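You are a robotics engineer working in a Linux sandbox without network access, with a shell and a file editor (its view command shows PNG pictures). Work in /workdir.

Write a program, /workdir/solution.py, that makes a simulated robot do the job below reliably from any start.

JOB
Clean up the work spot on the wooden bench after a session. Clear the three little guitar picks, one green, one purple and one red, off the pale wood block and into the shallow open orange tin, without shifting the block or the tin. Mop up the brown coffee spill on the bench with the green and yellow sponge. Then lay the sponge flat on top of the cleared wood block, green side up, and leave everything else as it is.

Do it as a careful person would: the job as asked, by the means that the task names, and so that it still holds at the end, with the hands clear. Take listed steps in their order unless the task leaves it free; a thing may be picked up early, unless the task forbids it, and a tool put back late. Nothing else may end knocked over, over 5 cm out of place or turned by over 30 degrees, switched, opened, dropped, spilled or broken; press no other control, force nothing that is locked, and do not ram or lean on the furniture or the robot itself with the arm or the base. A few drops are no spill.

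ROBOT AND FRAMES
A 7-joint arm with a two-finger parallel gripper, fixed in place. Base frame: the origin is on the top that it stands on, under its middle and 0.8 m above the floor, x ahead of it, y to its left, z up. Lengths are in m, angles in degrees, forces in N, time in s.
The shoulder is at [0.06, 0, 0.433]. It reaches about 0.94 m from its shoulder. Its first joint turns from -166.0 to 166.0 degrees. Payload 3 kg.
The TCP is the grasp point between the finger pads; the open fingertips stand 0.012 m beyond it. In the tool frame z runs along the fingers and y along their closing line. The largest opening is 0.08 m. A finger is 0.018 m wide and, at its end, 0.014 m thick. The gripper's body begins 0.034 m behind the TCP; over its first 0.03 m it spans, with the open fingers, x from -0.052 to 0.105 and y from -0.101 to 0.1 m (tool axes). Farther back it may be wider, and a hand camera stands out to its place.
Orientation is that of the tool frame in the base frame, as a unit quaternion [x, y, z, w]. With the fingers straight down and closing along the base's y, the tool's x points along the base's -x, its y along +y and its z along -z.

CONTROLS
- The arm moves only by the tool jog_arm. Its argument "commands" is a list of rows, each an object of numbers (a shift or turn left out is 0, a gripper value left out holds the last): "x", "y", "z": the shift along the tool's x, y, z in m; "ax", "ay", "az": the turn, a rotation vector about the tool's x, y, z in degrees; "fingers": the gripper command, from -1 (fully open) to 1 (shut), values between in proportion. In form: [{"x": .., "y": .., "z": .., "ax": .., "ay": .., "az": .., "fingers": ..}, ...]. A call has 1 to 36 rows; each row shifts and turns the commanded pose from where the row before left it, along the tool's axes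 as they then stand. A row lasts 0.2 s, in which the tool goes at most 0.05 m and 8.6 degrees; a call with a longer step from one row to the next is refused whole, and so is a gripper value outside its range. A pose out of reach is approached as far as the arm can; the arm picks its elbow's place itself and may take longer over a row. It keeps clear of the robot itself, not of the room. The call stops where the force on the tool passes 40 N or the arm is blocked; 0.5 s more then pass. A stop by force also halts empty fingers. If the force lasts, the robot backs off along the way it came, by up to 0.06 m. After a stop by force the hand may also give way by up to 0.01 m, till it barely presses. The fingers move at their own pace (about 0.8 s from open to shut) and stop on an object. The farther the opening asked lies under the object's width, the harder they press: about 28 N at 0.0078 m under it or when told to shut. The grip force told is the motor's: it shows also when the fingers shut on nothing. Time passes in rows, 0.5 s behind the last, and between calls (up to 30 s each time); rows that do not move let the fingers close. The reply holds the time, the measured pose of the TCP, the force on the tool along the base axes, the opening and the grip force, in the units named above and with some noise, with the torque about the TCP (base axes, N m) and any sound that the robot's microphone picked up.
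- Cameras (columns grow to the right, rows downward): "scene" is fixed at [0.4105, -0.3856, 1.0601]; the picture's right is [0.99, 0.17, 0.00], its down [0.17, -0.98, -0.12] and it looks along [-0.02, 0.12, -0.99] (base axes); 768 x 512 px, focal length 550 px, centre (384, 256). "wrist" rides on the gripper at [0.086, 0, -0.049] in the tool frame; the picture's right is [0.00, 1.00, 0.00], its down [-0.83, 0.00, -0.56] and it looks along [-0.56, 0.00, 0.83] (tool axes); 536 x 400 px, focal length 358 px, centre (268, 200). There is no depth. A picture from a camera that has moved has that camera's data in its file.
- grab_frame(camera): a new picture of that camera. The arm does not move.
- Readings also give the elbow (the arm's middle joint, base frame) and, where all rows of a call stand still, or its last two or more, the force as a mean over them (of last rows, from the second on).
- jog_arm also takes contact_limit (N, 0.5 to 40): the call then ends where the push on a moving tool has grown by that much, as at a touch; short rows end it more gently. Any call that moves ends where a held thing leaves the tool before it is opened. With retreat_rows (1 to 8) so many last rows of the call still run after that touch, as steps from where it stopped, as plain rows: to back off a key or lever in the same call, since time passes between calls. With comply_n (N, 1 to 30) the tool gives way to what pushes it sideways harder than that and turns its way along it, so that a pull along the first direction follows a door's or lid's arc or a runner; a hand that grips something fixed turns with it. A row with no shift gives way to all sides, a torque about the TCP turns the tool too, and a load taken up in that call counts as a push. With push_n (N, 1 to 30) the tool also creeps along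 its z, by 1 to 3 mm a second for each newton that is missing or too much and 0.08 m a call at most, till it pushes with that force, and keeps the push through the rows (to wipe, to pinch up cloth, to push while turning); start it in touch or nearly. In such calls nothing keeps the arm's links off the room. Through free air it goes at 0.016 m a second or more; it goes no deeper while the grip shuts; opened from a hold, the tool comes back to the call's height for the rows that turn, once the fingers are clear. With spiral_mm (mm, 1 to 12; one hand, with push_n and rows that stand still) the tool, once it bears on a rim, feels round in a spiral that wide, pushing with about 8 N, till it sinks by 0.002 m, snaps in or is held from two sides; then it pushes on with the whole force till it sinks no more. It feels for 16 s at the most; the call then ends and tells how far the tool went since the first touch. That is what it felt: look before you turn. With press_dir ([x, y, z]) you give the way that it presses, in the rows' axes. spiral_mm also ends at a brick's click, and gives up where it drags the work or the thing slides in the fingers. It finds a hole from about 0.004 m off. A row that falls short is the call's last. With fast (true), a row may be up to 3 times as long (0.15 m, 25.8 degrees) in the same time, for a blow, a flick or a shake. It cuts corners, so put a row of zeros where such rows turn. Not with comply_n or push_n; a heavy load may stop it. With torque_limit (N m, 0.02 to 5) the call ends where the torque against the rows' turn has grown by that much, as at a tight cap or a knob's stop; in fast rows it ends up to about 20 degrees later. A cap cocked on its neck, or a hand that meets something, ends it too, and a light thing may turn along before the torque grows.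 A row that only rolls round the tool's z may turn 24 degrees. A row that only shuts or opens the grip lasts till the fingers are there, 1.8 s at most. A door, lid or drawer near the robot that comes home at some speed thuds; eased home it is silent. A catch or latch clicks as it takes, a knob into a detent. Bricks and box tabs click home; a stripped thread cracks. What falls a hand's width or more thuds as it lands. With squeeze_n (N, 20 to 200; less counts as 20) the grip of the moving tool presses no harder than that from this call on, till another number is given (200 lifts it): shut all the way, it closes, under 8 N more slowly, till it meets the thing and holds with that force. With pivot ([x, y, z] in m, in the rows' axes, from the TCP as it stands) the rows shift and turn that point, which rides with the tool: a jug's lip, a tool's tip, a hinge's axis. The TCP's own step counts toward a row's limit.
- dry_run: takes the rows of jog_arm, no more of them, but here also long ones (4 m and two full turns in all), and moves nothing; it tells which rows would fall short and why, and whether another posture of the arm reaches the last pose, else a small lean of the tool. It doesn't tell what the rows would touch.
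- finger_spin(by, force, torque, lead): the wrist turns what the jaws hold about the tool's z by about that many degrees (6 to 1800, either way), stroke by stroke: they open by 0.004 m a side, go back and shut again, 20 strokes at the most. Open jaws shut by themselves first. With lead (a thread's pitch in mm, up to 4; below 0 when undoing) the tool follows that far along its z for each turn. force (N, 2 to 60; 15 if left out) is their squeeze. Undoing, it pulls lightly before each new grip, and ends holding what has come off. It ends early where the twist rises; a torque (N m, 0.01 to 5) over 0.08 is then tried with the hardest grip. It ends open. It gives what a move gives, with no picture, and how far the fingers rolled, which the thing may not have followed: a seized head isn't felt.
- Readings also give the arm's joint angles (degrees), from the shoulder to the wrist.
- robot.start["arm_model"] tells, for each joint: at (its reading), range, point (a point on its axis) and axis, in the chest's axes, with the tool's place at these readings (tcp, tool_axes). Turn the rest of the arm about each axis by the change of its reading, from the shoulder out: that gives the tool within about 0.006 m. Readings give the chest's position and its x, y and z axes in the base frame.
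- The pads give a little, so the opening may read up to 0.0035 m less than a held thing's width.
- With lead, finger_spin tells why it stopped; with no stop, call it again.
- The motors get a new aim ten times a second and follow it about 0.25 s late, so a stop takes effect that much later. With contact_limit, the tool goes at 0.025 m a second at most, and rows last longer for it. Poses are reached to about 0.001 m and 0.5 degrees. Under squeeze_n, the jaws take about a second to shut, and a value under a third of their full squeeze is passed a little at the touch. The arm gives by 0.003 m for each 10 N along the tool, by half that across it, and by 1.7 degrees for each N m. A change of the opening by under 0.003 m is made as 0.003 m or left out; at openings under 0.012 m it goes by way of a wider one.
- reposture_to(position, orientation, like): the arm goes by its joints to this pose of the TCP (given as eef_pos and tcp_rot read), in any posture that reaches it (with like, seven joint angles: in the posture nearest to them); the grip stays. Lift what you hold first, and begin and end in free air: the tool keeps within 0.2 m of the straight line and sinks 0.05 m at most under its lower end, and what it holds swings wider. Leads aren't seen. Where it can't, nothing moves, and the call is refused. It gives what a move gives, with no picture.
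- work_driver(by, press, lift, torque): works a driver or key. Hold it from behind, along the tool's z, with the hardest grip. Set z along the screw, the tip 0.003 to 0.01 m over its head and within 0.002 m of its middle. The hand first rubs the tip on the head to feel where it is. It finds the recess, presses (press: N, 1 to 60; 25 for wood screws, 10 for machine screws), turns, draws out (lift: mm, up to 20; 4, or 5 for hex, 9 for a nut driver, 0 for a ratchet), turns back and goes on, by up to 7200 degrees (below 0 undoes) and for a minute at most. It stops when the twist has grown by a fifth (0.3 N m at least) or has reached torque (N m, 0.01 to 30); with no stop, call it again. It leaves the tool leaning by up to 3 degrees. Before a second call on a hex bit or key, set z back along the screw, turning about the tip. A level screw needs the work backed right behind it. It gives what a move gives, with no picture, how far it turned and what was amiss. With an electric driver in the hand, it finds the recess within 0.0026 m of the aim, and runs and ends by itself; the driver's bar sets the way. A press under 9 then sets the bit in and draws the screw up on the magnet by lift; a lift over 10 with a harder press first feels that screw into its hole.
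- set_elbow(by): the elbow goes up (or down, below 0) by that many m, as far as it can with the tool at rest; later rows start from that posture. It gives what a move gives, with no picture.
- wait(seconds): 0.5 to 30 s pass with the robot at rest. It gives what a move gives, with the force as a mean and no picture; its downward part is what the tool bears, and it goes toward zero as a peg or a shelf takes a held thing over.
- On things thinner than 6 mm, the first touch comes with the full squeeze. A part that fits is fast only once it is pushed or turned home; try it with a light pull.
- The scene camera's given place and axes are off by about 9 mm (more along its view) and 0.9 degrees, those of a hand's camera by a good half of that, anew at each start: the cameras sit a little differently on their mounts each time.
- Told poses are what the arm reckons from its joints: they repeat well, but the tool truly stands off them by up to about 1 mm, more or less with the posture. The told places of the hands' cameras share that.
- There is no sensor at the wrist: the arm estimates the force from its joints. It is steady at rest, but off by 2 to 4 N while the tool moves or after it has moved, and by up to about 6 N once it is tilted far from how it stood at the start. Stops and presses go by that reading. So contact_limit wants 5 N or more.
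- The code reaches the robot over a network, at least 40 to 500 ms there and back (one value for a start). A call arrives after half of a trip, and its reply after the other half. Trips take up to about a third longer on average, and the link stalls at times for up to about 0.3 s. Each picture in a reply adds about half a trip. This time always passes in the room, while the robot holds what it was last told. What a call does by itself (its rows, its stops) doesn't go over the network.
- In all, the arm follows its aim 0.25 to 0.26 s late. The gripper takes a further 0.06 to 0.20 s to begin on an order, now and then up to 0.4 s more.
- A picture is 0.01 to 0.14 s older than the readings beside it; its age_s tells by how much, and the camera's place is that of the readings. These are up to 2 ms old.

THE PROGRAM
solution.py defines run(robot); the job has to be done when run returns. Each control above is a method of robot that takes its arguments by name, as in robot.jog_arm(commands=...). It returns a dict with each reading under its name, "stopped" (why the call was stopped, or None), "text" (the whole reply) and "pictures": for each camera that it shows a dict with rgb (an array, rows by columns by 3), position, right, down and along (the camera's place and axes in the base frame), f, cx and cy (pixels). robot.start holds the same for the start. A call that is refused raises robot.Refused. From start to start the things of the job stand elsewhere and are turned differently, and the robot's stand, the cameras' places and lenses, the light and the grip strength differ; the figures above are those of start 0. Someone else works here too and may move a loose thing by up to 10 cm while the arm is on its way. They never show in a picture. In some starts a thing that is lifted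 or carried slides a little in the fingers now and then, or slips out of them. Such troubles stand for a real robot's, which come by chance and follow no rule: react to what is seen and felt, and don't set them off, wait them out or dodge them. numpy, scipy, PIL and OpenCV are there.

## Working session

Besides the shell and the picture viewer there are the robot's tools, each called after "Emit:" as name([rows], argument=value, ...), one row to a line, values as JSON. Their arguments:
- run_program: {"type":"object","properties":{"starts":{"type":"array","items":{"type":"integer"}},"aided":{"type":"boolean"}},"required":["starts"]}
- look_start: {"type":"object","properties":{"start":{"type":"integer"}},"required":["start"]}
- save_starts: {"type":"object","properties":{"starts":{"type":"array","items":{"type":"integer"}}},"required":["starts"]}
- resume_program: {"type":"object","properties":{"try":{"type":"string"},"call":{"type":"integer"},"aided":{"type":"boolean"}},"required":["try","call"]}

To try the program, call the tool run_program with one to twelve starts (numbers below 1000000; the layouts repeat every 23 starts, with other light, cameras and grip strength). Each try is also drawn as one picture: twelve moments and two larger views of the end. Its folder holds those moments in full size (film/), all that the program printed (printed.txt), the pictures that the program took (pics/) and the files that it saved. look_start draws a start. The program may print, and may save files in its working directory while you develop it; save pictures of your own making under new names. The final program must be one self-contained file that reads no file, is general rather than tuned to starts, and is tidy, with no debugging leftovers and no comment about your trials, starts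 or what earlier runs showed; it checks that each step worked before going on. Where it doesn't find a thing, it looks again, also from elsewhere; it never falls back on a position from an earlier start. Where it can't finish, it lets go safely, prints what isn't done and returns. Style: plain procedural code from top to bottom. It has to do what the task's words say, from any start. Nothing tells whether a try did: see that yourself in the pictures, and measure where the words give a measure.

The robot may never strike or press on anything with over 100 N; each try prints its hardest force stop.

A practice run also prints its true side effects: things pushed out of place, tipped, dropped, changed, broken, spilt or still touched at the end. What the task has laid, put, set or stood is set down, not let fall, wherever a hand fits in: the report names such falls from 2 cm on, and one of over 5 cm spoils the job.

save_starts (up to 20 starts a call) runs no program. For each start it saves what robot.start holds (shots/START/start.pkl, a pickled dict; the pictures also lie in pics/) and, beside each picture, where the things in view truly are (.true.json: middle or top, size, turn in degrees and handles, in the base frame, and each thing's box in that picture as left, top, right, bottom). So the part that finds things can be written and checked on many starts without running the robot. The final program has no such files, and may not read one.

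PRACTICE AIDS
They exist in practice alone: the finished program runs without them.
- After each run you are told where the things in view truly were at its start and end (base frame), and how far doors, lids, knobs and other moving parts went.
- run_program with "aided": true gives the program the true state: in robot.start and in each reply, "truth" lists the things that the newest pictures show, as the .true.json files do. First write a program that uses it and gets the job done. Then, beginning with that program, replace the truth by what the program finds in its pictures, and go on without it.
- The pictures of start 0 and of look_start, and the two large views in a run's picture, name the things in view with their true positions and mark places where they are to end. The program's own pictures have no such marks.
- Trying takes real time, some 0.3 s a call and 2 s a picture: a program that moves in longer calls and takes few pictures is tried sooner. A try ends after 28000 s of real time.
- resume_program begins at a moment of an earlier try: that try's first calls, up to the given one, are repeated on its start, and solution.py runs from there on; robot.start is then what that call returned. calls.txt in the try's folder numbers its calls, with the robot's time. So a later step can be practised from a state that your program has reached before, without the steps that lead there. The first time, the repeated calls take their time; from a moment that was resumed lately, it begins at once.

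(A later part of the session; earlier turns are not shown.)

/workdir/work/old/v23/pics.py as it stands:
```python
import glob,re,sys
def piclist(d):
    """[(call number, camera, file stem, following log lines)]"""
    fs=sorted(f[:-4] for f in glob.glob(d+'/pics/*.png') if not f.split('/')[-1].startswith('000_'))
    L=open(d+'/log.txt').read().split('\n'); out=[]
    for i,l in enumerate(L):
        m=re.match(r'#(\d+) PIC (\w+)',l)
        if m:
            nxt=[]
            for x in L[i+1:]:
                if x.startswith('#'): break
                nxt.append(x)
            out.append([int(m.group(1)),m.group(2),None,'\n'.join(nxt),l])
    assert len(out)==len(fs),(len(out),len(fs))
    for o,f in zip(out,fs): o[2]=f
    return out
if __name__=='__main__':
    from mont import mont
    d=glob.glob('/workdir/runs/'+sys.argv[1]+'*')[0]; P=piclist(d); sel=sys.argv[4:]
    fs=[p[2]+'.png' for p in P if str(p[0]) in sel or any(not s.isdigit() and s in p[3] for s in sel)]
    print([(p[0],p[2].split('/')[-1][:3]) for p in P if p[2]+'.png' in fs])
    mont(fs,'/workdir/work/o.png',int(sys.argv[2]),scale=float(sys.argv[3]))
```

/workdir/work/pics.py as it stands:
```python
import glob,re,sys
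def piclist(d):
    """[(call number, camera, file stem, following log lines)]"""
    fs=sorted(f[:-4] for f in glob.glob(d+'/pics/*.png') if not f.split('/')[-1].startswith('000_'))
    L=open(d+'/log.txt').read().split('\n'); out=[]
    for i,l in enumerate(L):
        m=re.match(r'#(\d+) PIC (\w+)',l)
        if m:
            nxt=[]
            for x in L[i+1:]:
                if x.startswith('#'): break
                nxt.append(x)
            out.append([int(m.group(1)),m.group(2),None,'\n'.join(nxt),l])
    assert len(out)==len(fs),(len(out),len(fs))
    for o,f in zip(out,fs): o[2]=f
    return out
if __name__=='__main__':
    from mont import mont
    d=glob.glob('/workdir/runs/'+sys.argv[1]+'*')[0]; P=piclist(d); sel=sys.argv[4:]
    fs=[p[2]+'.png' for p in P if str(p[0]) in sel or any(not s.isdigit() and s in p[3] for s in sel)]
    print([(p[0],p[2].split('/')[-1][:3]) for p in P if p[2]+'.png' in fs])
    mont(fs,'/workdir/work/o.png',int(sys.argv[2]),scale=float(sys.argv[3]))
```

Emit:
run_program(starts=[300,301,302,303,304,305,306,307,308,309,310,311])

```text
start 300: the program ran to its end; ended at 335 s after 203 calls; force stops 0; side effects: none; picture: runs/048_start300/film.png
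truly, at the start (base frame, m): guitar pick middle [0.387, 0.117, 0.046], turned -139.0 degrees; orange pick tin middle [0.3, 0.278, 0.01], turned 113.0 degrees; guitar pick middle [0.444, 0.128, 0.046], turned 0.0 degrees; guitar pick middle [0.488, 0.14, 0.046], turned -168.0 degrees; sponge middle [0.725, 0.025, 0.016]; wood block middle [0.444, 0.13, 0.023], turned 0.0 degrees; egg shaker middle [0.634, 0.15, 0.02], turned 30.0 degrees; rechargeable cell middle [0.207, 0.161, 0.006], turned 0.0 degrees
truly, at the end (base frame, m): guitar pick middle [0.297, 0.277, 0.005], turned -90.0 degrees; orange pick tin middle [0.3, 0.278, 0.01], turned 113.0 degrees; guitar pick middle [0.319, 0.283, 0.006], turned 90.0 degrees; guitar pick middle [0.276, 0.272, 0.006], turned -105.0 degrees; sponge middle [0.443, 0.129, 0.061]; wood block middle [0.444, 0.13, 0.023], turned 0.0 degrees; backup drive copy key middle [0.415, 0.332, 0.053], slid to -0.0 (shut 0.0, open 0.002); backup drive erase key middle [0.485, 0.332, 0.053], slid to -0.0 (shut 0.0, open 0.002); egg shaker middle [0.634, 0.15, 0.02], turned 30.0 degrees; backup drive middle [0.45, 0.39, 0.025], turned 0.0 degrees; metronome release switch middle [0.724, 0.229, 0.036], turned to -7.0 degrees (shut -7.0, open 7.0); metronome pendulum middle [0.724, 0.26, 0.047], turned to -0.0 degrees (shut -32.0, open 32.0); metronome middle [0.724, 0.293, 0.11], turned 0.0 degrees; mug middle [0.19, 0.45, 0.048], turned 40.0 degrees
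truly, parts that move: metronome tempo weight slides from 0 (shut) to 75 (open) mm: 40 at the start, 40 to 40 on the way, 40 at the end; backup drive copy key slides from 0 (shut) to 2 (open) mm: -0 at the start, -0 to -0 on the way, -0 at the end; backup drive erase key slides from 0 (shut) to 2 (open) mm: -0 at the start, -0 to -0 on the way, -0 at the end; metronome release switch turns from -7 (shut) to 7 (open) degrees: -7 at the start, -7 to -7 on the way, -7 at the end; metronome pendulum turns from -32 (shut) to 32 (open) degrees: -0 at the start, -0 to -0 on the way, -0 at the end; cell charger refresh key slides from 0 (shut) to 2 (open) mm: -0 at the start, -0 to -0 on the way, -0 at the end
All done.

start 301: the program ran to its end; ended at 406 s after 238 calls; force stops 0; side effects: none; picture: runs/048_start301/film.png
truly, at the start (base frame, m): guitar pick middle [0.667, 0.103, 0.046], turned -175.0 degrees; orange pick tin middle [0.508, 0.278, 0.01], turned -140.0 degrees; guitar pick middle [0.7, 0.099, 0.046], turned 0.0 degrees; guitar pick middle [0.738, 0.119, 0.046], turned 180.0 degrees; sponge middle [0.881, -0.01, 0.016]; wood block middle [0.7, 0.101, 0.023], turned 0.0 degrees; rechargeable cell middle [0.463, 0.131, 0.006], turned 0.0 degrees; rechargeable cell middle [0.427, 0.131, 0.006], turned 0.0 degrees; rechargeable cell middle [0.391, 0.131, 0.006], turned 0.0 degrees; rechargeable cell middle [0.355, 0.131, 0.006], turned 0.0 degrees
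truly, at the end (base frame, m): guitar pick middle [0.518, 0.289, 0.006], turned -154.0 degrees; orange pick tin middle [0.508, 0.278, 0.01], turned -140.0 degrees; guitar pick middle [0.495, 0.298, 0.006], turned 62.0 degrees; guitar pick middle [0.51, 0.279, 0.005], turned -163.0 degrees; sponge middle [0.699, 0.101, 0.061]; wood block middle [0.7, 0.101, 0.023], turned 0.0 degrees; backup drive copy key middle [0.715, 0.332, 0.053], slid to -0.0 (shut 0.0, open 0.002); egg shaker middle [0.89, 0.121, 0.02], turned 30.0 degrees; backup drive erase key middle [0.785, 0.332, 0.053], slid to -0.0 (shut 0.0, open 0.002); metronome tempo weight middle [0.98, 0.226, 0.14], slid to 0.04 (shut 0.0, open 0.075); backup drive middle [0.75, 0.39, 0.025], turned 0.0 degrees; metronome release switch middle [0.98, 0.2, 0.036], turned to -7.0 degrees (shut -7.0, open 7.0); metronome pendulum middle [0.98, 0.231, 0.047], turned to -0.0 degrees (shut -32.0, open 32.0); metronome middle [0.98, 0.264, 0.11], turned 0.0 degrees; mug middle [0.49, 0.45, 0.048], turned 40.0 degrees; cell tester test key middle [0.278, 0.155, 0.031], slid to -0.0 (shut 0.0, open 0.002)
truly, parts that move: cell tester test key slides from 0 (shut) to 2 (open) mm: -0 at the start, -0 to -0 on the way, -0 at the end; backup drive copy key slides from 0 (shut) to 2 (open) mm: -0 at the start, -0 to -0 on the way, -0 at the end; backup drive erase key slides from 0 (shut) to 2 (open) mm: -0 at the start, -0 to -0 on the way, -0 at the end; metronome tempo weight slides from 0 (shut) to 75 (open) mm: 40 at the start, 40 to 40 on the way, 40 at the end; metronome release switch turns from -7 (shut) to 7 (open) degrees: -7 at the start, -7 to -7 on the way, -7 at the end; metronome pendulum turns from -32 (shut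) to 32 (open) degrees: -0 at the start, -0 to -0 on the way, -0 at the end; cell charger refresh key slides from 0 (shut) to 2 (open) mm: -0 at the start, -0 to -0 on the way, -0 at the end
All done.

start 302: the program ran to its end; ended at 288 s after 201 calls; force stops 0; side effects: none; picture: runs/048_start302/film.png
truly, at the start (base frame, m): guitar pick middle [0.266, 0.447, 0.046], turned 45.0 degrees; orange pick tin middle [0.18, 0.27, 0.01], turned -123.0 degrees; guitar pick middle [0.301, 0.482, 0.046], turned 45.0 degrees; guitar pick middle [0.314, 0.513, 0.046], turned -170.0 degrees; sponge middle [0.489, 0.517, 0.016]; wood block middle [0.3, 0.484, 0.023], turned 45.0 degrees
truly, at the end (base frame, m): orange pick tin middle [0.18, 0.27, 0.01], turned -123.0 degrees; sponge middle [0.299, 0.482, 0.061]; wood block middle [0.3, 0.483, 0.023], turned 45.0 degrees; backup drive copy key middle [0.13, 0.599, 0.053], slid to -0.0 (shut 0.0, open 0.002); backup drive erase key middle [0.179, 0.648, 0.053], slid to -0.0 (shut 0.0, open 0.002); egg shaker middle [0.42, 0.632, 0.02], turned 75.0 degrees; backup drive middle [0.113, 0.665, 0.025], turned 45.0 degrees; rechargeable cell middle [0.06, 0.287, 0.006], turned 45.0 degrees; metronome release switch middle [0.428, 0.752, 0.036], turned to -7.0 degrees (shut -7.0, open 7.0); metronome pendulum middle [0.406, 0.774, 0.047], turned to -0.0 degrees (shut -32.0, open 32.0); rechargeable cell middle [0.034, 0.261, 0.006], turned 45.0 degrees; metronome middle [0.383, 0.796, 0.11], turned 45.0 degrees; mug middle [-0.113, 0.523, 0.048], turned 85.0 degrees
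truly, parts that move: backup drive copy key slides from 0 (shut) to 2 (open) mm: -0 at the start, -0 to -0 on the way, -0 at the end; backup drive erase key slides from 0 (shut) to 2 (open) mm: -0 at the start, -0 to -0 on the way, -0 at the end; cell tester test key slides from 0 (shut) to 2 (open) mm: -0 at the start, -0 to -0 on the way, -0 at the end; metronome release switch turns from -7 (shut) to 7 (open) degrees: -7 at the start, -7 to -7 on the way, -7 at the end; cell charger refresh key slides from 0 (shut) to 2 (open) mm: -0 at the start, -0 to -0 on the way, -0 at the end; metronome pendulum turns from -32 (shut) to 32 (open) degrees: -0 at the start, -0 to -0 on the way, -0 at the end
All done.

start 303: the program ran to its end; ended at 343 s after 218 calls; force stops 1, the hardest at 40 N; side effects: none; picture: runs/048_start303/film.png
truly, at the start (base frame, m): guitar pick middle [0.463, 0.138, 0.046], turned 117.0 degrees; orange pick tin middle [0.21, 0.308, 0.01], turned 153.0 degrees; guitar pick middle [0.49, 0.128, 0.046], turned 0.0 degrees; guitar pick middle [0.427, 0.142, 0.046], turned -59.0 degrees; sponge middle [0.654, -0.057, 0.016]; wood block middle [0.49, 0.13, 0.023], turned 0.0 degrees
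truly, at the end (base frame, m): guitar pick middle [0.215, 0.315, 0.005], turned -124.0 degrees; orange pick tin middle [0.21, 0.308, 0.01], turned 153.0 degrees; guitar pick middle [0.199, 0.294, 0.005], turned 176.0 degrees; guitar pick middle [0.206, 0.312, 0.006], turned 10.0 degrees; sponge middle [0.49, 0.129, 0.061]; wood block middle [0.49, 0.13, 0.023], turned 0.0 degrees; backup drive erase key middle [0.485, 0.332, 0.053], slid to -0.0 (shut 0.0, open 0.002); backup drive copy key middle [0.415, 0.332, 0.053], slid to -0.0 (shut 0.0, open 0.002); egg shaker middle [0.68, 0.15, 0.02], turned 30.0 degrees; backup drive middle [0.45, 0.39, 0.025], turned 0.0 degrees; rechargeable cell middle [0.181, 0.16, 0.006], turned 0.0 degrees; metronome release switch middle [0.77, 0.229, 0.036], turned to -7.0 degrees (shut -7.0, open 7.0); metronome pendulum middle [0.77, 0.26, 0.047], turned to -0.0 degrees (shut -32.0, open 32.0); rechargeable cell middle [0.145, 0.16, 0.006], turned 0.0 degrees; metronome middle [0.77, 0.293, 0.11], turned 0.0 degrees; mug middle [0.19, 0.45, 0.048], turned 40.0 degrees
truly, parts that move: backup drive erase key slides from 0 (shut) to 2 (open) mm: -0 at the start, -0 to -0 on the way, -0 at the end; backup drive copy key slides from 0 (shut) to 2 (open) mm: -0 at the start, -0 to -0 on the way, -0 at the end; metronome release switch turns from -7 (shut) to 7 (open) degrees: -7 at the start, -7 to -7 on the way, -7 at the end; metronome pendulum turns from -32 (shut) to 32 (open) degrees: -0 at the start, -0 to -0 on the way, -0 at the end; cell charger refresh key slides from 0 (shut) to 2 (open) mm: -0 at the start, -0 to -0 on the way, -0 at the end; cell tester test key slides from 0 (shut) to 2 (open) mm: -0 at the start,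 -0 to -0 on the way, -0 at the end
All done.

start 304: the program ran to its end; ended at 276 s after 197 calls; force stops 0; side effects: none; picture: runs/048_start304/film.png
truly, at the start (base frame, m): guitar pick middle [0.298, 0.495, 0.046], turned -21.0 degrees; orange pick tin middle [0.21, 0.18, 0.01], turned -149.0 degrees; guitar pick middle [0.326, 0.507, 0.046], turned 45.0 degrees; guitar pick middle [0.361, 0.542, 0.046], turned 45.0 degrees; sponge middle [0.413, 0.39, 0.016]; wood block middle [0.325, 0.508, 0.023], turned 45.0 degrees; rechargeable cell middle [0.135, 0.362, 0.006], turned 45.0 degrees; rechargeable cell middle [0.11, 0.337, 0.006], turned 45.0 degrees; egg shaker middle [0.445, 0.657, 0.02], turned 75.0 degrees; rechargeable cell middle [0.085, 0.311, 0.006], turned 45.0 degrees
truly, at the end (base frame, m): sponge middle [0.323, 0.508, 0.061]; wood block middle [0.324, 0.511, 0.023], turned 44.0 degrees; backup drive erase key middle [0.179, 0.648, 0.053], slid to -0.0 (shut 0.0, open 0.002); backup drive copy key middle [0.13, 0.599, 0.053], slid to -0.0 (shut 0.0, open 0.002); egg shaker middle [0.445, 0.657, 0.02], turned 75.0 degrees; rechargeable cell middle [0.135, 0.362, 0.006], turned 45.0 degrees; backup drive middle [0.113, 0.665, 0.025], turned 45.0 degrees; rechargeable cell middle [0.11, 0.337, 0.006], turned 45.0 degrees; metronome tempo weight middle [0.435, 0.794, 0.14], slid to 0.04 (shut 0.0, open 0.075); rechargeable cell middle [0.085, 0.311, 0.006], turned 45.0 degrees; metronome release switch middle [0.452, 0.777, 0.036], turned to -7.0 degrees (shut -7.0, open 7.0); metronome pendulum middle [0.431, 0.798, 0.047], turned to -0.0 degrees (shut -32.0, open 32.0); metronome middle [0.408,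 0.821, 0.11], turned 45.0 degrees; rechargeable cell middle [0.059, 0.286, 0.006], turned 45.0 degrees; mug middle [-0.113, 0.523, 0.048], turned 85.0 degrees
truly, parts that move: backup drive copy key slides from 0 (shut) to 2 (open) mm: -0 at the start, -0 to -0 on the way, -0 at the end; backup drive erase key slides from 0 (shut) to 2 (open) mm: -0 at the start, -0 to -0 on the way, -0 at the end; metronome tempo weight slides from 0 (shut) to 75 (open) mm: 40 at the start, 40 to 40 on the way, 40 at the end; metronome release switch turns from -7 (shut) to 7 (open) degrees: -7 at the start, -7 to -7 on the way, -7 at the end; metronome pendulum turns from -32 (shut) to 32 (open) degrees: -0 at the start, -0 to -0 on the way, -0 at the end; cell tester test key slides from 0 (shut) to 2 (open) mm: -0 at the start, -0 to -0 on the way, -0 at the end
All done.

start 305: the program ran to its end; ended at 673 s after 394 calls; force stops 0; side effects: none; picture: runs/048_start305/film.png
truly, at the start (base frame, m): guitar pick middle [0.466, 0.12, 0.046], turned 58.0 degrees; orange pick tin middle [0.366, 0.17, 0.01], turned 0.0 degrees; guitar pick middle [0.526, 0.128, 0.046], turned 0.0 degrees; guitar pick middle [0.59, 0.131, 0.046], turned -164.0 degrees; sponge middle [0.505, -0.103, 0.016]; wood block middle [0.526, 0.13, 0.023], turned 0.0 degrees; backup drive copy key middle [0.415, 0.332, 0.053], slid to -0.0 (shut 0.0, open 0.002); backup drive erase key middle [0.485, 0.332, 0.053], slid to -0.0 (shut 0.0, open 0.002); backup drive middle [0.45, 0.39, 0.025], turned 0.0 degrees; rechargeable cell middle [0.289, 0.161, 0.006], turned 0.0 degrees; rechargeable cell middle [0.253, 0.161, 0.006], turned 0.0 degrees; backup drive plug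 middle [0.52, 0.629, 0.15], turned 0.0 degrees; rechargeable cell middle [0.217, 0.161, 0.006], turned 0.0 degrees; backup drive cord middle [0.492, 0.573, 0.034]; rechargeable cell middle [0.181, 0.161, 0.006], turned 0.0 degrees; cell tester middle [0.086, 0.2, 0.014], turned 0.0 degrees
truly, at the end (base frame, m): guitar pick middle [0.363, 0.198, 0.005], turned 157.0 degrees; orange pick tin middle [0.366, 0.17, 0.01], turned 0.0 degrees; guitar pick middle [0.373, 0.172, 0.005], turned 37.0 degrees; sponge middle [0.527, 0.132, 0.061]; wood block middle [0.527, 0.131, 0.023], turned 0.0 degrees; egg shaker middle [0.716, 0.15, 0.02], turned 30.0 degrees; rechargeable cell middle [0.289, 0.161, 0.006], turned 0.0 degrees; backup drive middle [0.45, 0.39, 0.025], turned 0.0 degrees; rechargeable cell middle [0.253, 0.161, 0.006], turned 0.0 degrees; rechargeable cell middle [0.217, 0.161, 0.006], turned 0.0 degrees; metronome release switch middle [0.806, 0.229, 0.036], turned to -7.0 degrees (shut -7.0, open 7.0); metronome pendulum middle [0.806, 0.26, 0.047], turned to -0.0 degrees (shut -32.0, open 32.0); metronome middle [0.806, 0.293, 0.11], turned 0.0 degrees; rechargeable cell middle [0.181, 0.161, 0.006], turned 0.0 degrees
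truly, parts that move: backup drive copy key slides from 0 (shut) to 2 (open) mm: -0 at the start, -0 to -0 on the way, -0 at the end; backup drive erase key slides from 0 (shut) to 2 (open) mm: -0 at the start, -0 to -0 on the way, -0 at the end; metronome pendulum turns from -32 (shut) to 32 (open) degrees: -0 at the start, -0 to -0 on the way, -0 at the end; metronome release switch turns from -7 (shut) to 7 (open) degrees: -7 at the start, -7 to -7 on the way, -7 at the end; cell charger refresh key slides from 0 (shut) to 2 (open) mm: -0 at the start, -0 to -0 on the way, -0 at the end; cell tester test key slides from 0 (shut) to 2 (open) mm: -0 at the start, -0 to -0 on the way, -0 at the end
All done.

start 306: the program ran to its end; ended at 291 s after 194 calls; force stops 0; side effects: none; picture: runs/048_start306/film.png
truly, at the start (base frame, m): guitar pick middle [0.65, 0.079, 0.046], turned 0.0 degrees; orange pick tin middle [0.66, 0.195, 0.01], turned -56.0 degrees; guitar pick middle [0.7, 0.079, 0.046], turned 0.0 degrees; guitar pick middle [0.75, 0.079, 0.046], turned 0.0 degrees; sponge middle [0.889, -0.027, 0.016]; wood block middle [0.7, 0.081, 0.023], turned 0.0 degrees; rechargeable cell middle [0.463, 0.112, 0.006], turned 0.0 degrees; rechargeable cell middle [0.427, 0.112, 0.006], turned 0.0 degrees; rechargeable cell middle [0.391, 0.112, 0.006], turned 0.0 degrees; rechargeable cell middle [0.355, 0.112, 0.006], turned 0.0 degrees; cell tester test key middle [0.278, 0.135, 0.031], slid to -0.0 (shut 0.0, open 0.002); cell tester middle [0.26, 0.151, 0.014], turned 0.0 degrees; mug middle [0.49, 0.45, 0.048], turned 40.0 degrees; backup drive copy key middle [0.715, 0.332, 0.053], slid to -0.0 (shut 0.0, open 0.002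); cell charger middle [0.27, 0.41, 0.015], turned 0.0 degrees; backup drive erase key middle [0.785, 0.332, 0.053], slid to -0.0 (shut 0.0, open 0.002)
truly, at the end (base frame, m): guitar pick middle [0.67, 0.187, 0.005], turned 10.0 degrees; orange pick tin middle [0.66, 0.195, 0.01], turned -57.0 degrees; guitar pick middle [0.647, 0.198, 0.005], turned 11.0 degrees; guitar pick middle [0.642, 0.179, 0.006], turned 101.0 degrees; sponge middle [0.698, 0.079, 0.061]; wood block middle [0.699, 0.08, 0.023], turned 0.0 degrees; egg shaker middle [0.89, 0.101, 0.02], turned 30.0 degrees; rechargeable cell middle [0.463, 0.112, 0.006], turned 0.0 degrees; backup drive copy key middle [0.715, 0.332, 0.053], slid to -0.0 (shut 0.0, open 0.002); backup drive erase key middle [0.785, 0.332, 0.053], slid to -0.0 (shut 0.0, open 0.002); rechargeable cell middle [0.427, 0.112, 0.006], turned 0.0 degrees; metronome tempo weight middle [0.98, 0.206, 0.14], slid to 0.04 (shut 0.0, open 0.075); rechargeable cell middle [0.391, 0.112, 0.006], turned 0.0 degrees; metronome release switch middle [0.98, 0.18, 0.036], turned to -7.0 degrees (shut -7.0, open 7.0); backup drive middle [0.75, 0.39, 0.025], turned 0.0 degrees; metronome pendulum middle [0.98, 0.211, 0.047], turned to -0.0 degrees (shut -32.0, open 32.0)
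truly, parts that move: cell tester test key slides from 0 (shut) to 2 (open) mm: -0 at the start, -0 to -0 on the way, -0 at the end; backup drive copy key slides from 0 (shut) to 2 (open) mm: -0 at the start, -0 to -0 on the way, -0 at the end; backup drive erase key slides from 0 (shut) to 2 (open) mm: -0 at the start, -0 to -0 on the way, -0 at the end; metronome tempo weight slides from 0 (shut) to 75 (open) mm: 40 at the start, 40 to 40 on the way, 40 at the end; metronome release switch turns from -7 (shut) to 7 (open) degrees: -7 at the start, -7 to -7 on the way, -7 at the end; metronome pendulum turns from -32 (shut) to 32 (open) degrees: -0 at the start, -0 to -0 on the way, -0 at the end; metronome winding key turns from 0 (shut) to 360 (open) degrees: 0 at the start, 0 to 0 on the way, 0 at the end
All done.

start 307: the program ran to its end; ended at 317 s after 209 calls; force stops 0; side effects: none; picture: runs/048_start307/film.png
truly, at the start (base frame, m): guitar pick middle [0.526, 0.078, 0.046], turned 0.0 degrees; orange pick tin middle [0.544, 0.181, 0.01], turned 0.0 degrees; guitar pick middle [0.576, 0.078, 0.046], turned 0.0 degrees; guitar pick middle [0.636, 0.093, 0.046], turned 145.0 degrees; sponge middle [0.54, -0.085, 0.016]; wood block middle [0.576, 0.08, 0.023], turned 0.0 degrees; backup drive copy key middle [0.465, 0.282, 0.053], slid to -0.0 (shut 0.0, open 0.002); backup drive erase key middle [0.535, 0.282, 0.053], slid to -0.0 (shut 0.0, open 0.002); egg shaker middle [0.766, 0.1, 0.02], turned 30.0 degrees; backup drive middle [0.5, 0.34, 0.025], turned 0.0 degrees; metronome tempo weight middle [0.856, 0.205, 0.14], slid to 0.04 (shut 0.0, open 0.075)
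truly, at the end (base frame, m): guitar pick middle [0.542, 0.171, 0.006], turned 19.0 degrees; orange pick tin middle [0.544, 0.181, 0.01], turned -1.0 degrees; guitar pick middle [0.542, 0.167, 0.005], turned 157.0 degrees; guitar pick middle [0.529, 0.157, 0.006], turned -128.0 degrees; sponge middle [0.576, 0.084, 0.061]; wood block middle [0.577, 0.08, 0.023], turned 0.0 degrees; egg shaker middle [0.766, 0.1, 0.02], turned 30.0 degrees; backup drive middle [0.5, 0.34, 0.025], turned 0.0 degrees; rechargeable cell middle [0.303, 0.111, 0.006], turned 0.0 degrees; metronome tempo weight middle [0.856, 0.205, 0.14], slid to 0.04 (shut 0.0, open 0.075); rechargeable cell middle [0.267, 0.111, 0.006], turned 0.0 degrees; metronome release switch middle [0.856, 0.179, 0.036], turned to -7.0 degrees (shut -7.0, open 7.0); metronome pendulum middle [0.856, 0.21, 0.047], turned to -0.0 degrees (shut -32.0, open 32.0); metronome middle [0.856, 0.243, 0.11], turned 0.0 degrees; rechargeable cell middle [0.231, 0.111, 0.006], turned 0.0 degrees; cell tester test key middle [0.154, 0.134, 0.031], slid to -0.0 (shut 0.0, open 0.002)
truly, parts that move: backup drive copy key slides from 0 (shut) to 2 (open) mm: -0 at the start, -0 to -0 on the way, -0 at the end; backup drive erase key slides from 0 (shut) to 2 (open) mm: -0 at the start, -0 to -0 on the way, -0 at the end; metronome tempo weight slides from 0 (shut) to 75 (open) mm: 40 at the start, 40 to 40 on the way, 40 at the end; metronome release switch turns from -7 (shut) to 7 (open) degrees: -7 at the start, -7 to -7 on the way, -7 at the end; metronome pendulum turns from -32 (shut) to 32 (open) degrees: -0 at the start, -0 to -0 on the way, -0 at the end; cell tester test key slides from 0 (shut) to 2 (open) mm: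 -0 at the start, -0 to -0 on the way, -0 at the end
All done.

start 308: the program ran to its end; ended at 300 s after 201 calls; force stops 0; side effects: none; picture: runs/048_start308/film.png
truly, at the start (base frame, m): guitar pick middle [0.534, 0.092, 0.046], turned 9.0 degrees; orange pick tin middle [0.346, 0.241, 0.01], turned -50.0 degrees; guitar pick middle [0.558, 0.078, 0.046], turned 0.0 degrees; guitar pick middle [0.494, 0.069, 0.046], turned 44.0 degrees; sponge middle [0.688, -0.139, 0.016]; wood block middle [0.558, 0.08, 0.023], turned 0.0 degrees
truly, at the end (base frame, m): sponge middle [0.557, 0.08, 0.061]; wood block middle [0.558, 0.08, 0.023], turned 0.0 degrees; backup drive erase key middle [0.535, 0.282, 0.053], slid to -0.0 (shut 0.0, open 0.002); backup drive copy key middle [0.465, 0.282, 0.053], slid to -0.0 (shut 0.0, open 0.002); egg shaker middle [0.748, 0.1, 0.02], turned 30.0 degrees; backup drive middle [0.5, 0.34, 0.025], turned 0.0 degrees; metronome tempo weight middle [0.838, 0.205, 0.14], slid to 0.04 (shut 0.0, open 0.075); metronome release switch middle [0.838, 0.179, 0.036], turned to -7.0 degrees (shut -7.0, open 7.0); metronome pendulum middle [0.838, 0.21, 0.047], turned to -0.0 degrees (shut -32.0, open 32.0); metronome middle [0.838, 0.243, 0.11], turned 0.0 degrees; cell tester test key middle [0.136, 0.134, 0.031], slid to -0.0 (shut 0.0, open 0.002)
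truly, parts that move: backup drive copy key slides from 0 (shut) to 2 (open) mm: -0 at the start, -0 to -0 on the way, -0 at the end; backup drive erase key slides from 0 (shut) to 2 (open) mm: -0 at the start, -0 to -0 on the way, -0 at the end; metronome tempo weight slides from 0 (shut) to 75 (open) mm: 40 at the start, 40 to 40 on the way, 40 at the end; metronome release switch turns from -7 (shut) to 7 (open) degrees: -7 at the start, -7 to -7 on the way, -7 at the end; cell tester test key slides from 0 (shut) to 2 (open) mm: -0 at the start, -0 to -0 on the way, -0 at the end; metronome pendulum turns from -32 (shut) to 32 (open) degrees: -0 at the start, -0 to -0 on the way, -0 at the end; cell charger refresh key slides from 0 (shut) to 2 (open) mm: -0 at the start, -0 to -0 on the way, -0 at the end
All done.

start 309: the program ran to its end; ended at 293 s after 213 calls; force stops 0; side effects: none; picture: runs/048_start309/film.png
truly, at the start (base frame, m): guitar pick middle [0.375, 0.12, 0.046], turned -135.0 degrees; orange pick tin middle [0.402, 0.304, 0.01], turned -51.0 degrees; guitar pick middle [0.34, 0.085, 0.046], turned -135.0 degrees; guitar pick middle [0.314, 0.079, 0.046], turned 167.0 degrees; sponge middle [0.222, 0.197, 0.016]; wood block middle [0.341, 0.083, 0.023], turned -135.0 degrees
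truly, at the end (base frame, m): guitar pick middle [0.411, 0.299, 0.005], turned -119.0 degrees; orange pick tin middle [0.402, 0.304, 0.01], turned -51.0 degrees; guitar pick middle [0.39, 0.304, 0.006], turned 16.0 degrees; guitar pick middle [0.418, 0.321, 0.005], turned -74.0 degrees; sponge middle [0.341, 0.086, 0.061]; wood block middle [0.34, 0.083, 0.023], turned -135.0 degrees; backup drive copy key middle [0.436, -0.033, 0.053], slid to -0.0 (shut 0.0, open 0.002); backup drive erase key middle [0.387, -0.083, 0.053], slid to -0.0 (shut 0.0, open 0.002); rechargeable cell middle [0.53, 0.229, 0.006], turned -135.0 degrees; egg shaker middle [0.221, -0.065, 0.02], turned -105.0 degrees; backup drive middle [0.453, -0.099, 0.025], turned -135.0 degrees; rechargeable cell middle [0.555, 0.255, 0.006], turned -135.0 degrees; rechargeable cell middle [0.581, 0.28, 0.006], turned -135.0 degrees; metronome tempo weight middle [0.231, -0.203, 0.14], slid to 0.04 (shut 0.0, open 0.075); rechargeable cell middle [0.606, 0.306, 0.006], turned -135.0 degrees; metronome release switch middle [0.213, -0.185, 0.036], turned to -7.0 degrees (shut -7.0, open 7.0)
truly, parts that move: backup drive erase key slides from 0 (shut) to 2 (open) mm: -0 at the start, -0 to -0 on the way, -0 at the end; metronome tempo weight slides from 0 (shut) to 75 (open) mm: 40 at the start, 40 to 40 on the way, 40 at the end; metronome release switch turns from -7 (shut) to 7 (open) degrees: -7 at the start, -7 to -7 on the way, -7 at the end; metronome pendulum turns from -32 (shut) to 32 (open) degrees: -0 at the start, -0 to -0 on the way, -0 at the end; backup drive copy key slides from 0 (shut) to 2 (open) mm: -0 at the start, -0 to -0 on the way, -0 at the end; cell tester test key slides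 from 0 (shut) to 2 (open) mm: -0 at the start, -0 to -0 on the way, -0 at the end
All done.

start 310: the program ran to its end; ended at 327 s after 203 calls; force stops 0; side effects: none; picture: runs/048_start310/film.png
truly, at the start (base frame, m): guitar pick middle [0.136, 0.351, 0.046], turned -9.0 degrees; orange pick tin middle [0.245, 0.286, 0.01], turned 175.0 degrees; guitar pick middle [0.184, 0.382, 0.046], turned 45.0 degrees; guitar pick middle [0.223, 0.396, 0.046], turned 131.0 degrees; sponge middle [0.442, 0.49, 0.016]; wood block middle [0.182, 0.383, 0.023], turned 45.0 degrees; egg shaker middle [0.303, 0.532, 0.02], turned 75.0 degrees; metronome middle [0.266, 0.696, 0.11], turned 45.0 degrees; backup drive middle [0.078, 0.559, 0.025], turned 45.0 degrees; metronome winding key middle [0.303, 0.762, 0.04], turned to 0.0 degrees (shut 0.0, open 360.0)
truly, at the end (base frame, m): guitar pick middle [0.243, 0.302, 0.005], turned -27.0 degrees; orange pick tin middle [0.245, 0.286, 0.01], turned 176.0 degrees; guitar pick middle [0.234, 0.278, 0.005], turned 62.0 degrees; guitar pick middle [0.262, 0.281, 0.005], turned 123.0 degrees; sponge middle [0.182, 0.382, 0.061]; wood block middle [0.182, 0.383, 0.023], turned 45.0 degrees; backup drive copy key middle [0.094, 0.493, 0.053], slid to -0.0 (shut 0.0, open 0.002); backup drive erase key middle [0.144, 0.542, 0.053], slid to -0.0 (shut 0.0, open 0.002); backup drive middle [0.078, 0.559, 0.025], turned 45.0 degrees; egg shaker middle [0.303, 0.532, 0.02], turned 75.0 degrees; rechargeable cell middle [-0.007, 0.237, 0.006], turned 45.0 degrees; rechargeable cell middle [-0.032, 0.212, 0.006], turned 45.0 degrees; metronome tempo weight middle [0.292, 0.669, 0.14], slid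 to 0.04 (shut 0.0, open 0.075); metronome release switch middle [0.31, 0.651, 0.036], turned to -7.0 degrees (shut -7.0, open 7.0); metronome pendulum middle [0.288, 0.673, 0.047], turned to -0.0 degrees (shut -32.0, open 32.0); metronome middle [0.266, 0.696, 0.11], turned 45.0 degrees
truly, parts that move: metronome winding key turns from 0 (shut) to 360 (open) degrees: 0 at the start, 0 to 0 on the way, 0 at the end; cell charger refresh key slides from 0 (shut) to 2 (open) mm: -0 at the start, -0 to -0 on the way, -0 at the end; backup drive copy key slides from 0 (shut) to 2 (open) mm: -0 at the start, -0 to -0 on the way, -0 at the end; backup drive erase key slides from 0 (shut) to 2 (open) mm: -0 at the start, -0 to -0 on the way, -0 at the end; metronome release switch turns from -7 (shut) to 7 (open) degrees: -7 at the start, -7 to -7 on the way, -7 at the end; metronome tempo weight slides from 0 (shut) to 75 (open) mm: 40 at the start, 40 to 40 on the way, 40 at the end; metronome pendulum turns from -32 (shut) to 32 (open) degrees: -0 at the start, -0 to -0 on the way, -0 at the end
All done.

start 311: the program ran to its end; ended at 276 s after 186 calls; force stops 0; side effects: none; picture: runs/048_start311/film.png
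truly, at the start (base frame, m): guitar pick middle [0.217, -0.374, 0.046], turned 43.0 degrees; orange pick tin middle [0.399, -0.45, 0.01], turned 128.0 degrees; guitar pick middle [0.177, -0.358, 0.046], turned 135.0 degrees; guitar pick middle [0.135, -0.334, 0.046], turned -52.0 degrees; sponge middle [0.244, -0.127, 0.016]; wood block middle [0.175, -0.359, 0.023], turned 135.0 degrees; mug middle [0.042, -0.679, 0.048], turned 175.0 degrees; rechargeable cell middle [0.321, -0.548, 0.006], turned 135.0 degrees; rechargeable cell middle [0.347, -0.574, 0.006], turned 135.0 degrees; cell charger refresh key middle [0.229, -0.747, 0.033], slid to -0.0 (shut 0.0, open 0.002); rechargeable cell middle [0.372, -0.599, 0.006], turned 135.0 degrees; egg shaker middle [0.027, -0.239, 0.02], turned 165.0 degrees; rechargeable cell middle [0.398, -0.625, 0.006], turned 135.0 degrees; metronome middle [-0.138, -0.276, 0.11], turned 135.0 degrees
truly, at the end (base frame, m): guitar pick middle [0.394, -0.441, 0.006], turned 61.0 degrees; orange pick tin middle [0.399, -0.45, 0.01], turned 128.0 degrees; guitar pick middle [0.384, -0.46, 0.005], turned 151.0 degrees; guitar pick middle [0.414, -0.442, 0.005], turned -30.0 degrees; sponge middle [0.179, -0.359, 0.061]; wood block middle [0.175, -0.359, 0.023], turned 135.0 degrees; metronome tempo weight middle [-0.111, -0.249, 0.14], slid to 0.04 (shut 0.0, open 0.075); metronome pendulum middle [-0.115, -0.253, 0.047], turned to -0.0 degrees (shut -32.0, open 32.0); rechargeable cell middle [0.321, -0.548, 0.006], turned 135.0 degrees; backup drive middle [-0.099, -0.453, 0.025], turned 135.0 degrees; metronome middle [-0.138, -0.276, 0.11], turned 135.0 degrees; rechargeable cell middle [0.347, -0.574, 0.006], turned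 135.0 degrees; rechargeable cell middle [0.372, -0.599, 0.006], turned 135.0 degrees; mug middle [0.042, -0.679, 0.048], turned 175.0 degrees; metronome winding key middle [-0.203, -0.238, 0.04], turned to 0.0 degrees (shut 0.0, open 360.0); rechargeable cell middle [0.398, -0.625, 0.006], turned 135.0 degrees
truly, parts that move: cell charger refresh key slides from 0 (shut) to 2 (open) mm: -0 at the start, -0 to -0 on the way, -0 at the end; metronome pendulum turns from -32 (shut) to 32 (open) degrees: -0 at the start, -0 to -0 on the way, -0 at the end; metronome release switch turns from -7 (shut) to 7 (open) degrees: -7 at the start, -7 to -7 on the way, -7 at the end; backup drive copy key slides from 0 (shut) to 2 (open) mm: -0 at the start, -0 to -0 on the way, -0 at the end; cell tester test key slides from 0 (shut) to 2 (open) mm: -0 at the start, -0 to -0 on the way, -0 at the end; backup drive erase key slides from 0 (shut) to 2 (open) mm: -0 at the start, -0 to -0 on the way, -0 at the end; metronome tempo weight slides from 0 (shut) to 75 (open) mm: 40 at the start, 40 to 40 on the way, 40 at the end; metronome winding key turns from 0 (shut) to 360 (open) degrees: 0 at the start, 0 to 0 on the way, 0 at the end
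All done.
```

```bash
cd /workdir; ls runs | tail -20; cat work/lv.py; cat work/mont.py; ls runs/048_start305 runs/048_start305/film; ls runs/048_start305/pics | tail -20; cat runs/048_start305/printed.txt
```

```text
045_start271
046_start240
046_start241
046_start242
046_start243
047_start243
047_start244
047_start245
048_start300
048_start301
048_start302
048_start303
048_start304
048_start305
048_start306
048_start307
048_start308
048_start309
048_start310
048_start311
import sys,pickle,json,glob
exec(open('/workdir/work/final.py').read())
from PIL import Image
from pics import piclist
def loadview(stem,mount=None):
    j=json.load(open(stem+'.json')); j['rgb']=np.array(Image.open(stem+'.png').convert('RGB')); v=make_view(j)
    return (remount(v,mount) if mount is not None and 'wrist' in stem else v),j['rgb']
def rundir(n): return glob.glob('/workdir/runs/'+n+'*')[0]
def runjob(d): return pickle.load(open(d+'/job.pkl','rb'))
import sys,cv2,numpy as np,glob,os
def mont(files,out,cols=3,gamma=0.6,scale=1):
    ims=[]
    for f in files:
        im=cv2.imread(f); im=(255*(im/255.)**gamma).astype('u1')
        im=cv2.resize(im,None,fx=scale,fy=scale,interpolation=cv2.INTER_AREA if scale<1 else cv2.INTER_CUBIC)
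        cv2.putText(im,os.path.basename(f)[:-4],(5,18),0,0.55,(0,255,255),1); ims.append(im)
    h=max(i.shape[0] for i in ims); w=max(i.shape[1] for i in ims)
    ims=[cv2.copyMakeBorder(i,0,h-i.shape[0],0,w-i.shape[1],0) for i in ims]
    while len(ims)%cols: ims.append(ims[0]*0)
    cv2.imwrite(out,np.vstack([np.hstack(ims[i:i+cols]) for i in range(0,len(ims),cols)]))
if __name__=='__main__':
    d=sys.argv[1]; cols=int(sys.argv[2]); sc=float(sys.argv[3])
    fs=[]
    for n in sys.argv[4:]: fs+=sorted(glob.glob(f'{d}/{n}*.png'))
    mont(fs,'/workdir/work/o.png',cols,scale=sc)
runs/048_start305:
calls.txt
film
film.png
pics
printed.txt
solution.py

runs/048_start305/film:
00_0s.png
01_25s.png
02_64s.png
03_87s.png
04_125s.png
05_158s.png
06_224s.png
07_280s.png
08_387s.png
09_479s.png
10_630s.png
11_673s.png
380_wrist.json
380_wrist.png
384_wrist.json
384_wrist.png
386_wrist.json
386_wrist.png
393_wrist.json
393_wrist.png
413_wrist.json
413_wrist.png
415_wrist.json
415_wrist.png
419_wrist.json
419_wrist.png
423_wrist.json
423_wrist.png
431_wrist.json
431_wrist.png
442_wrist.json
442_wrist.png
All done.
```

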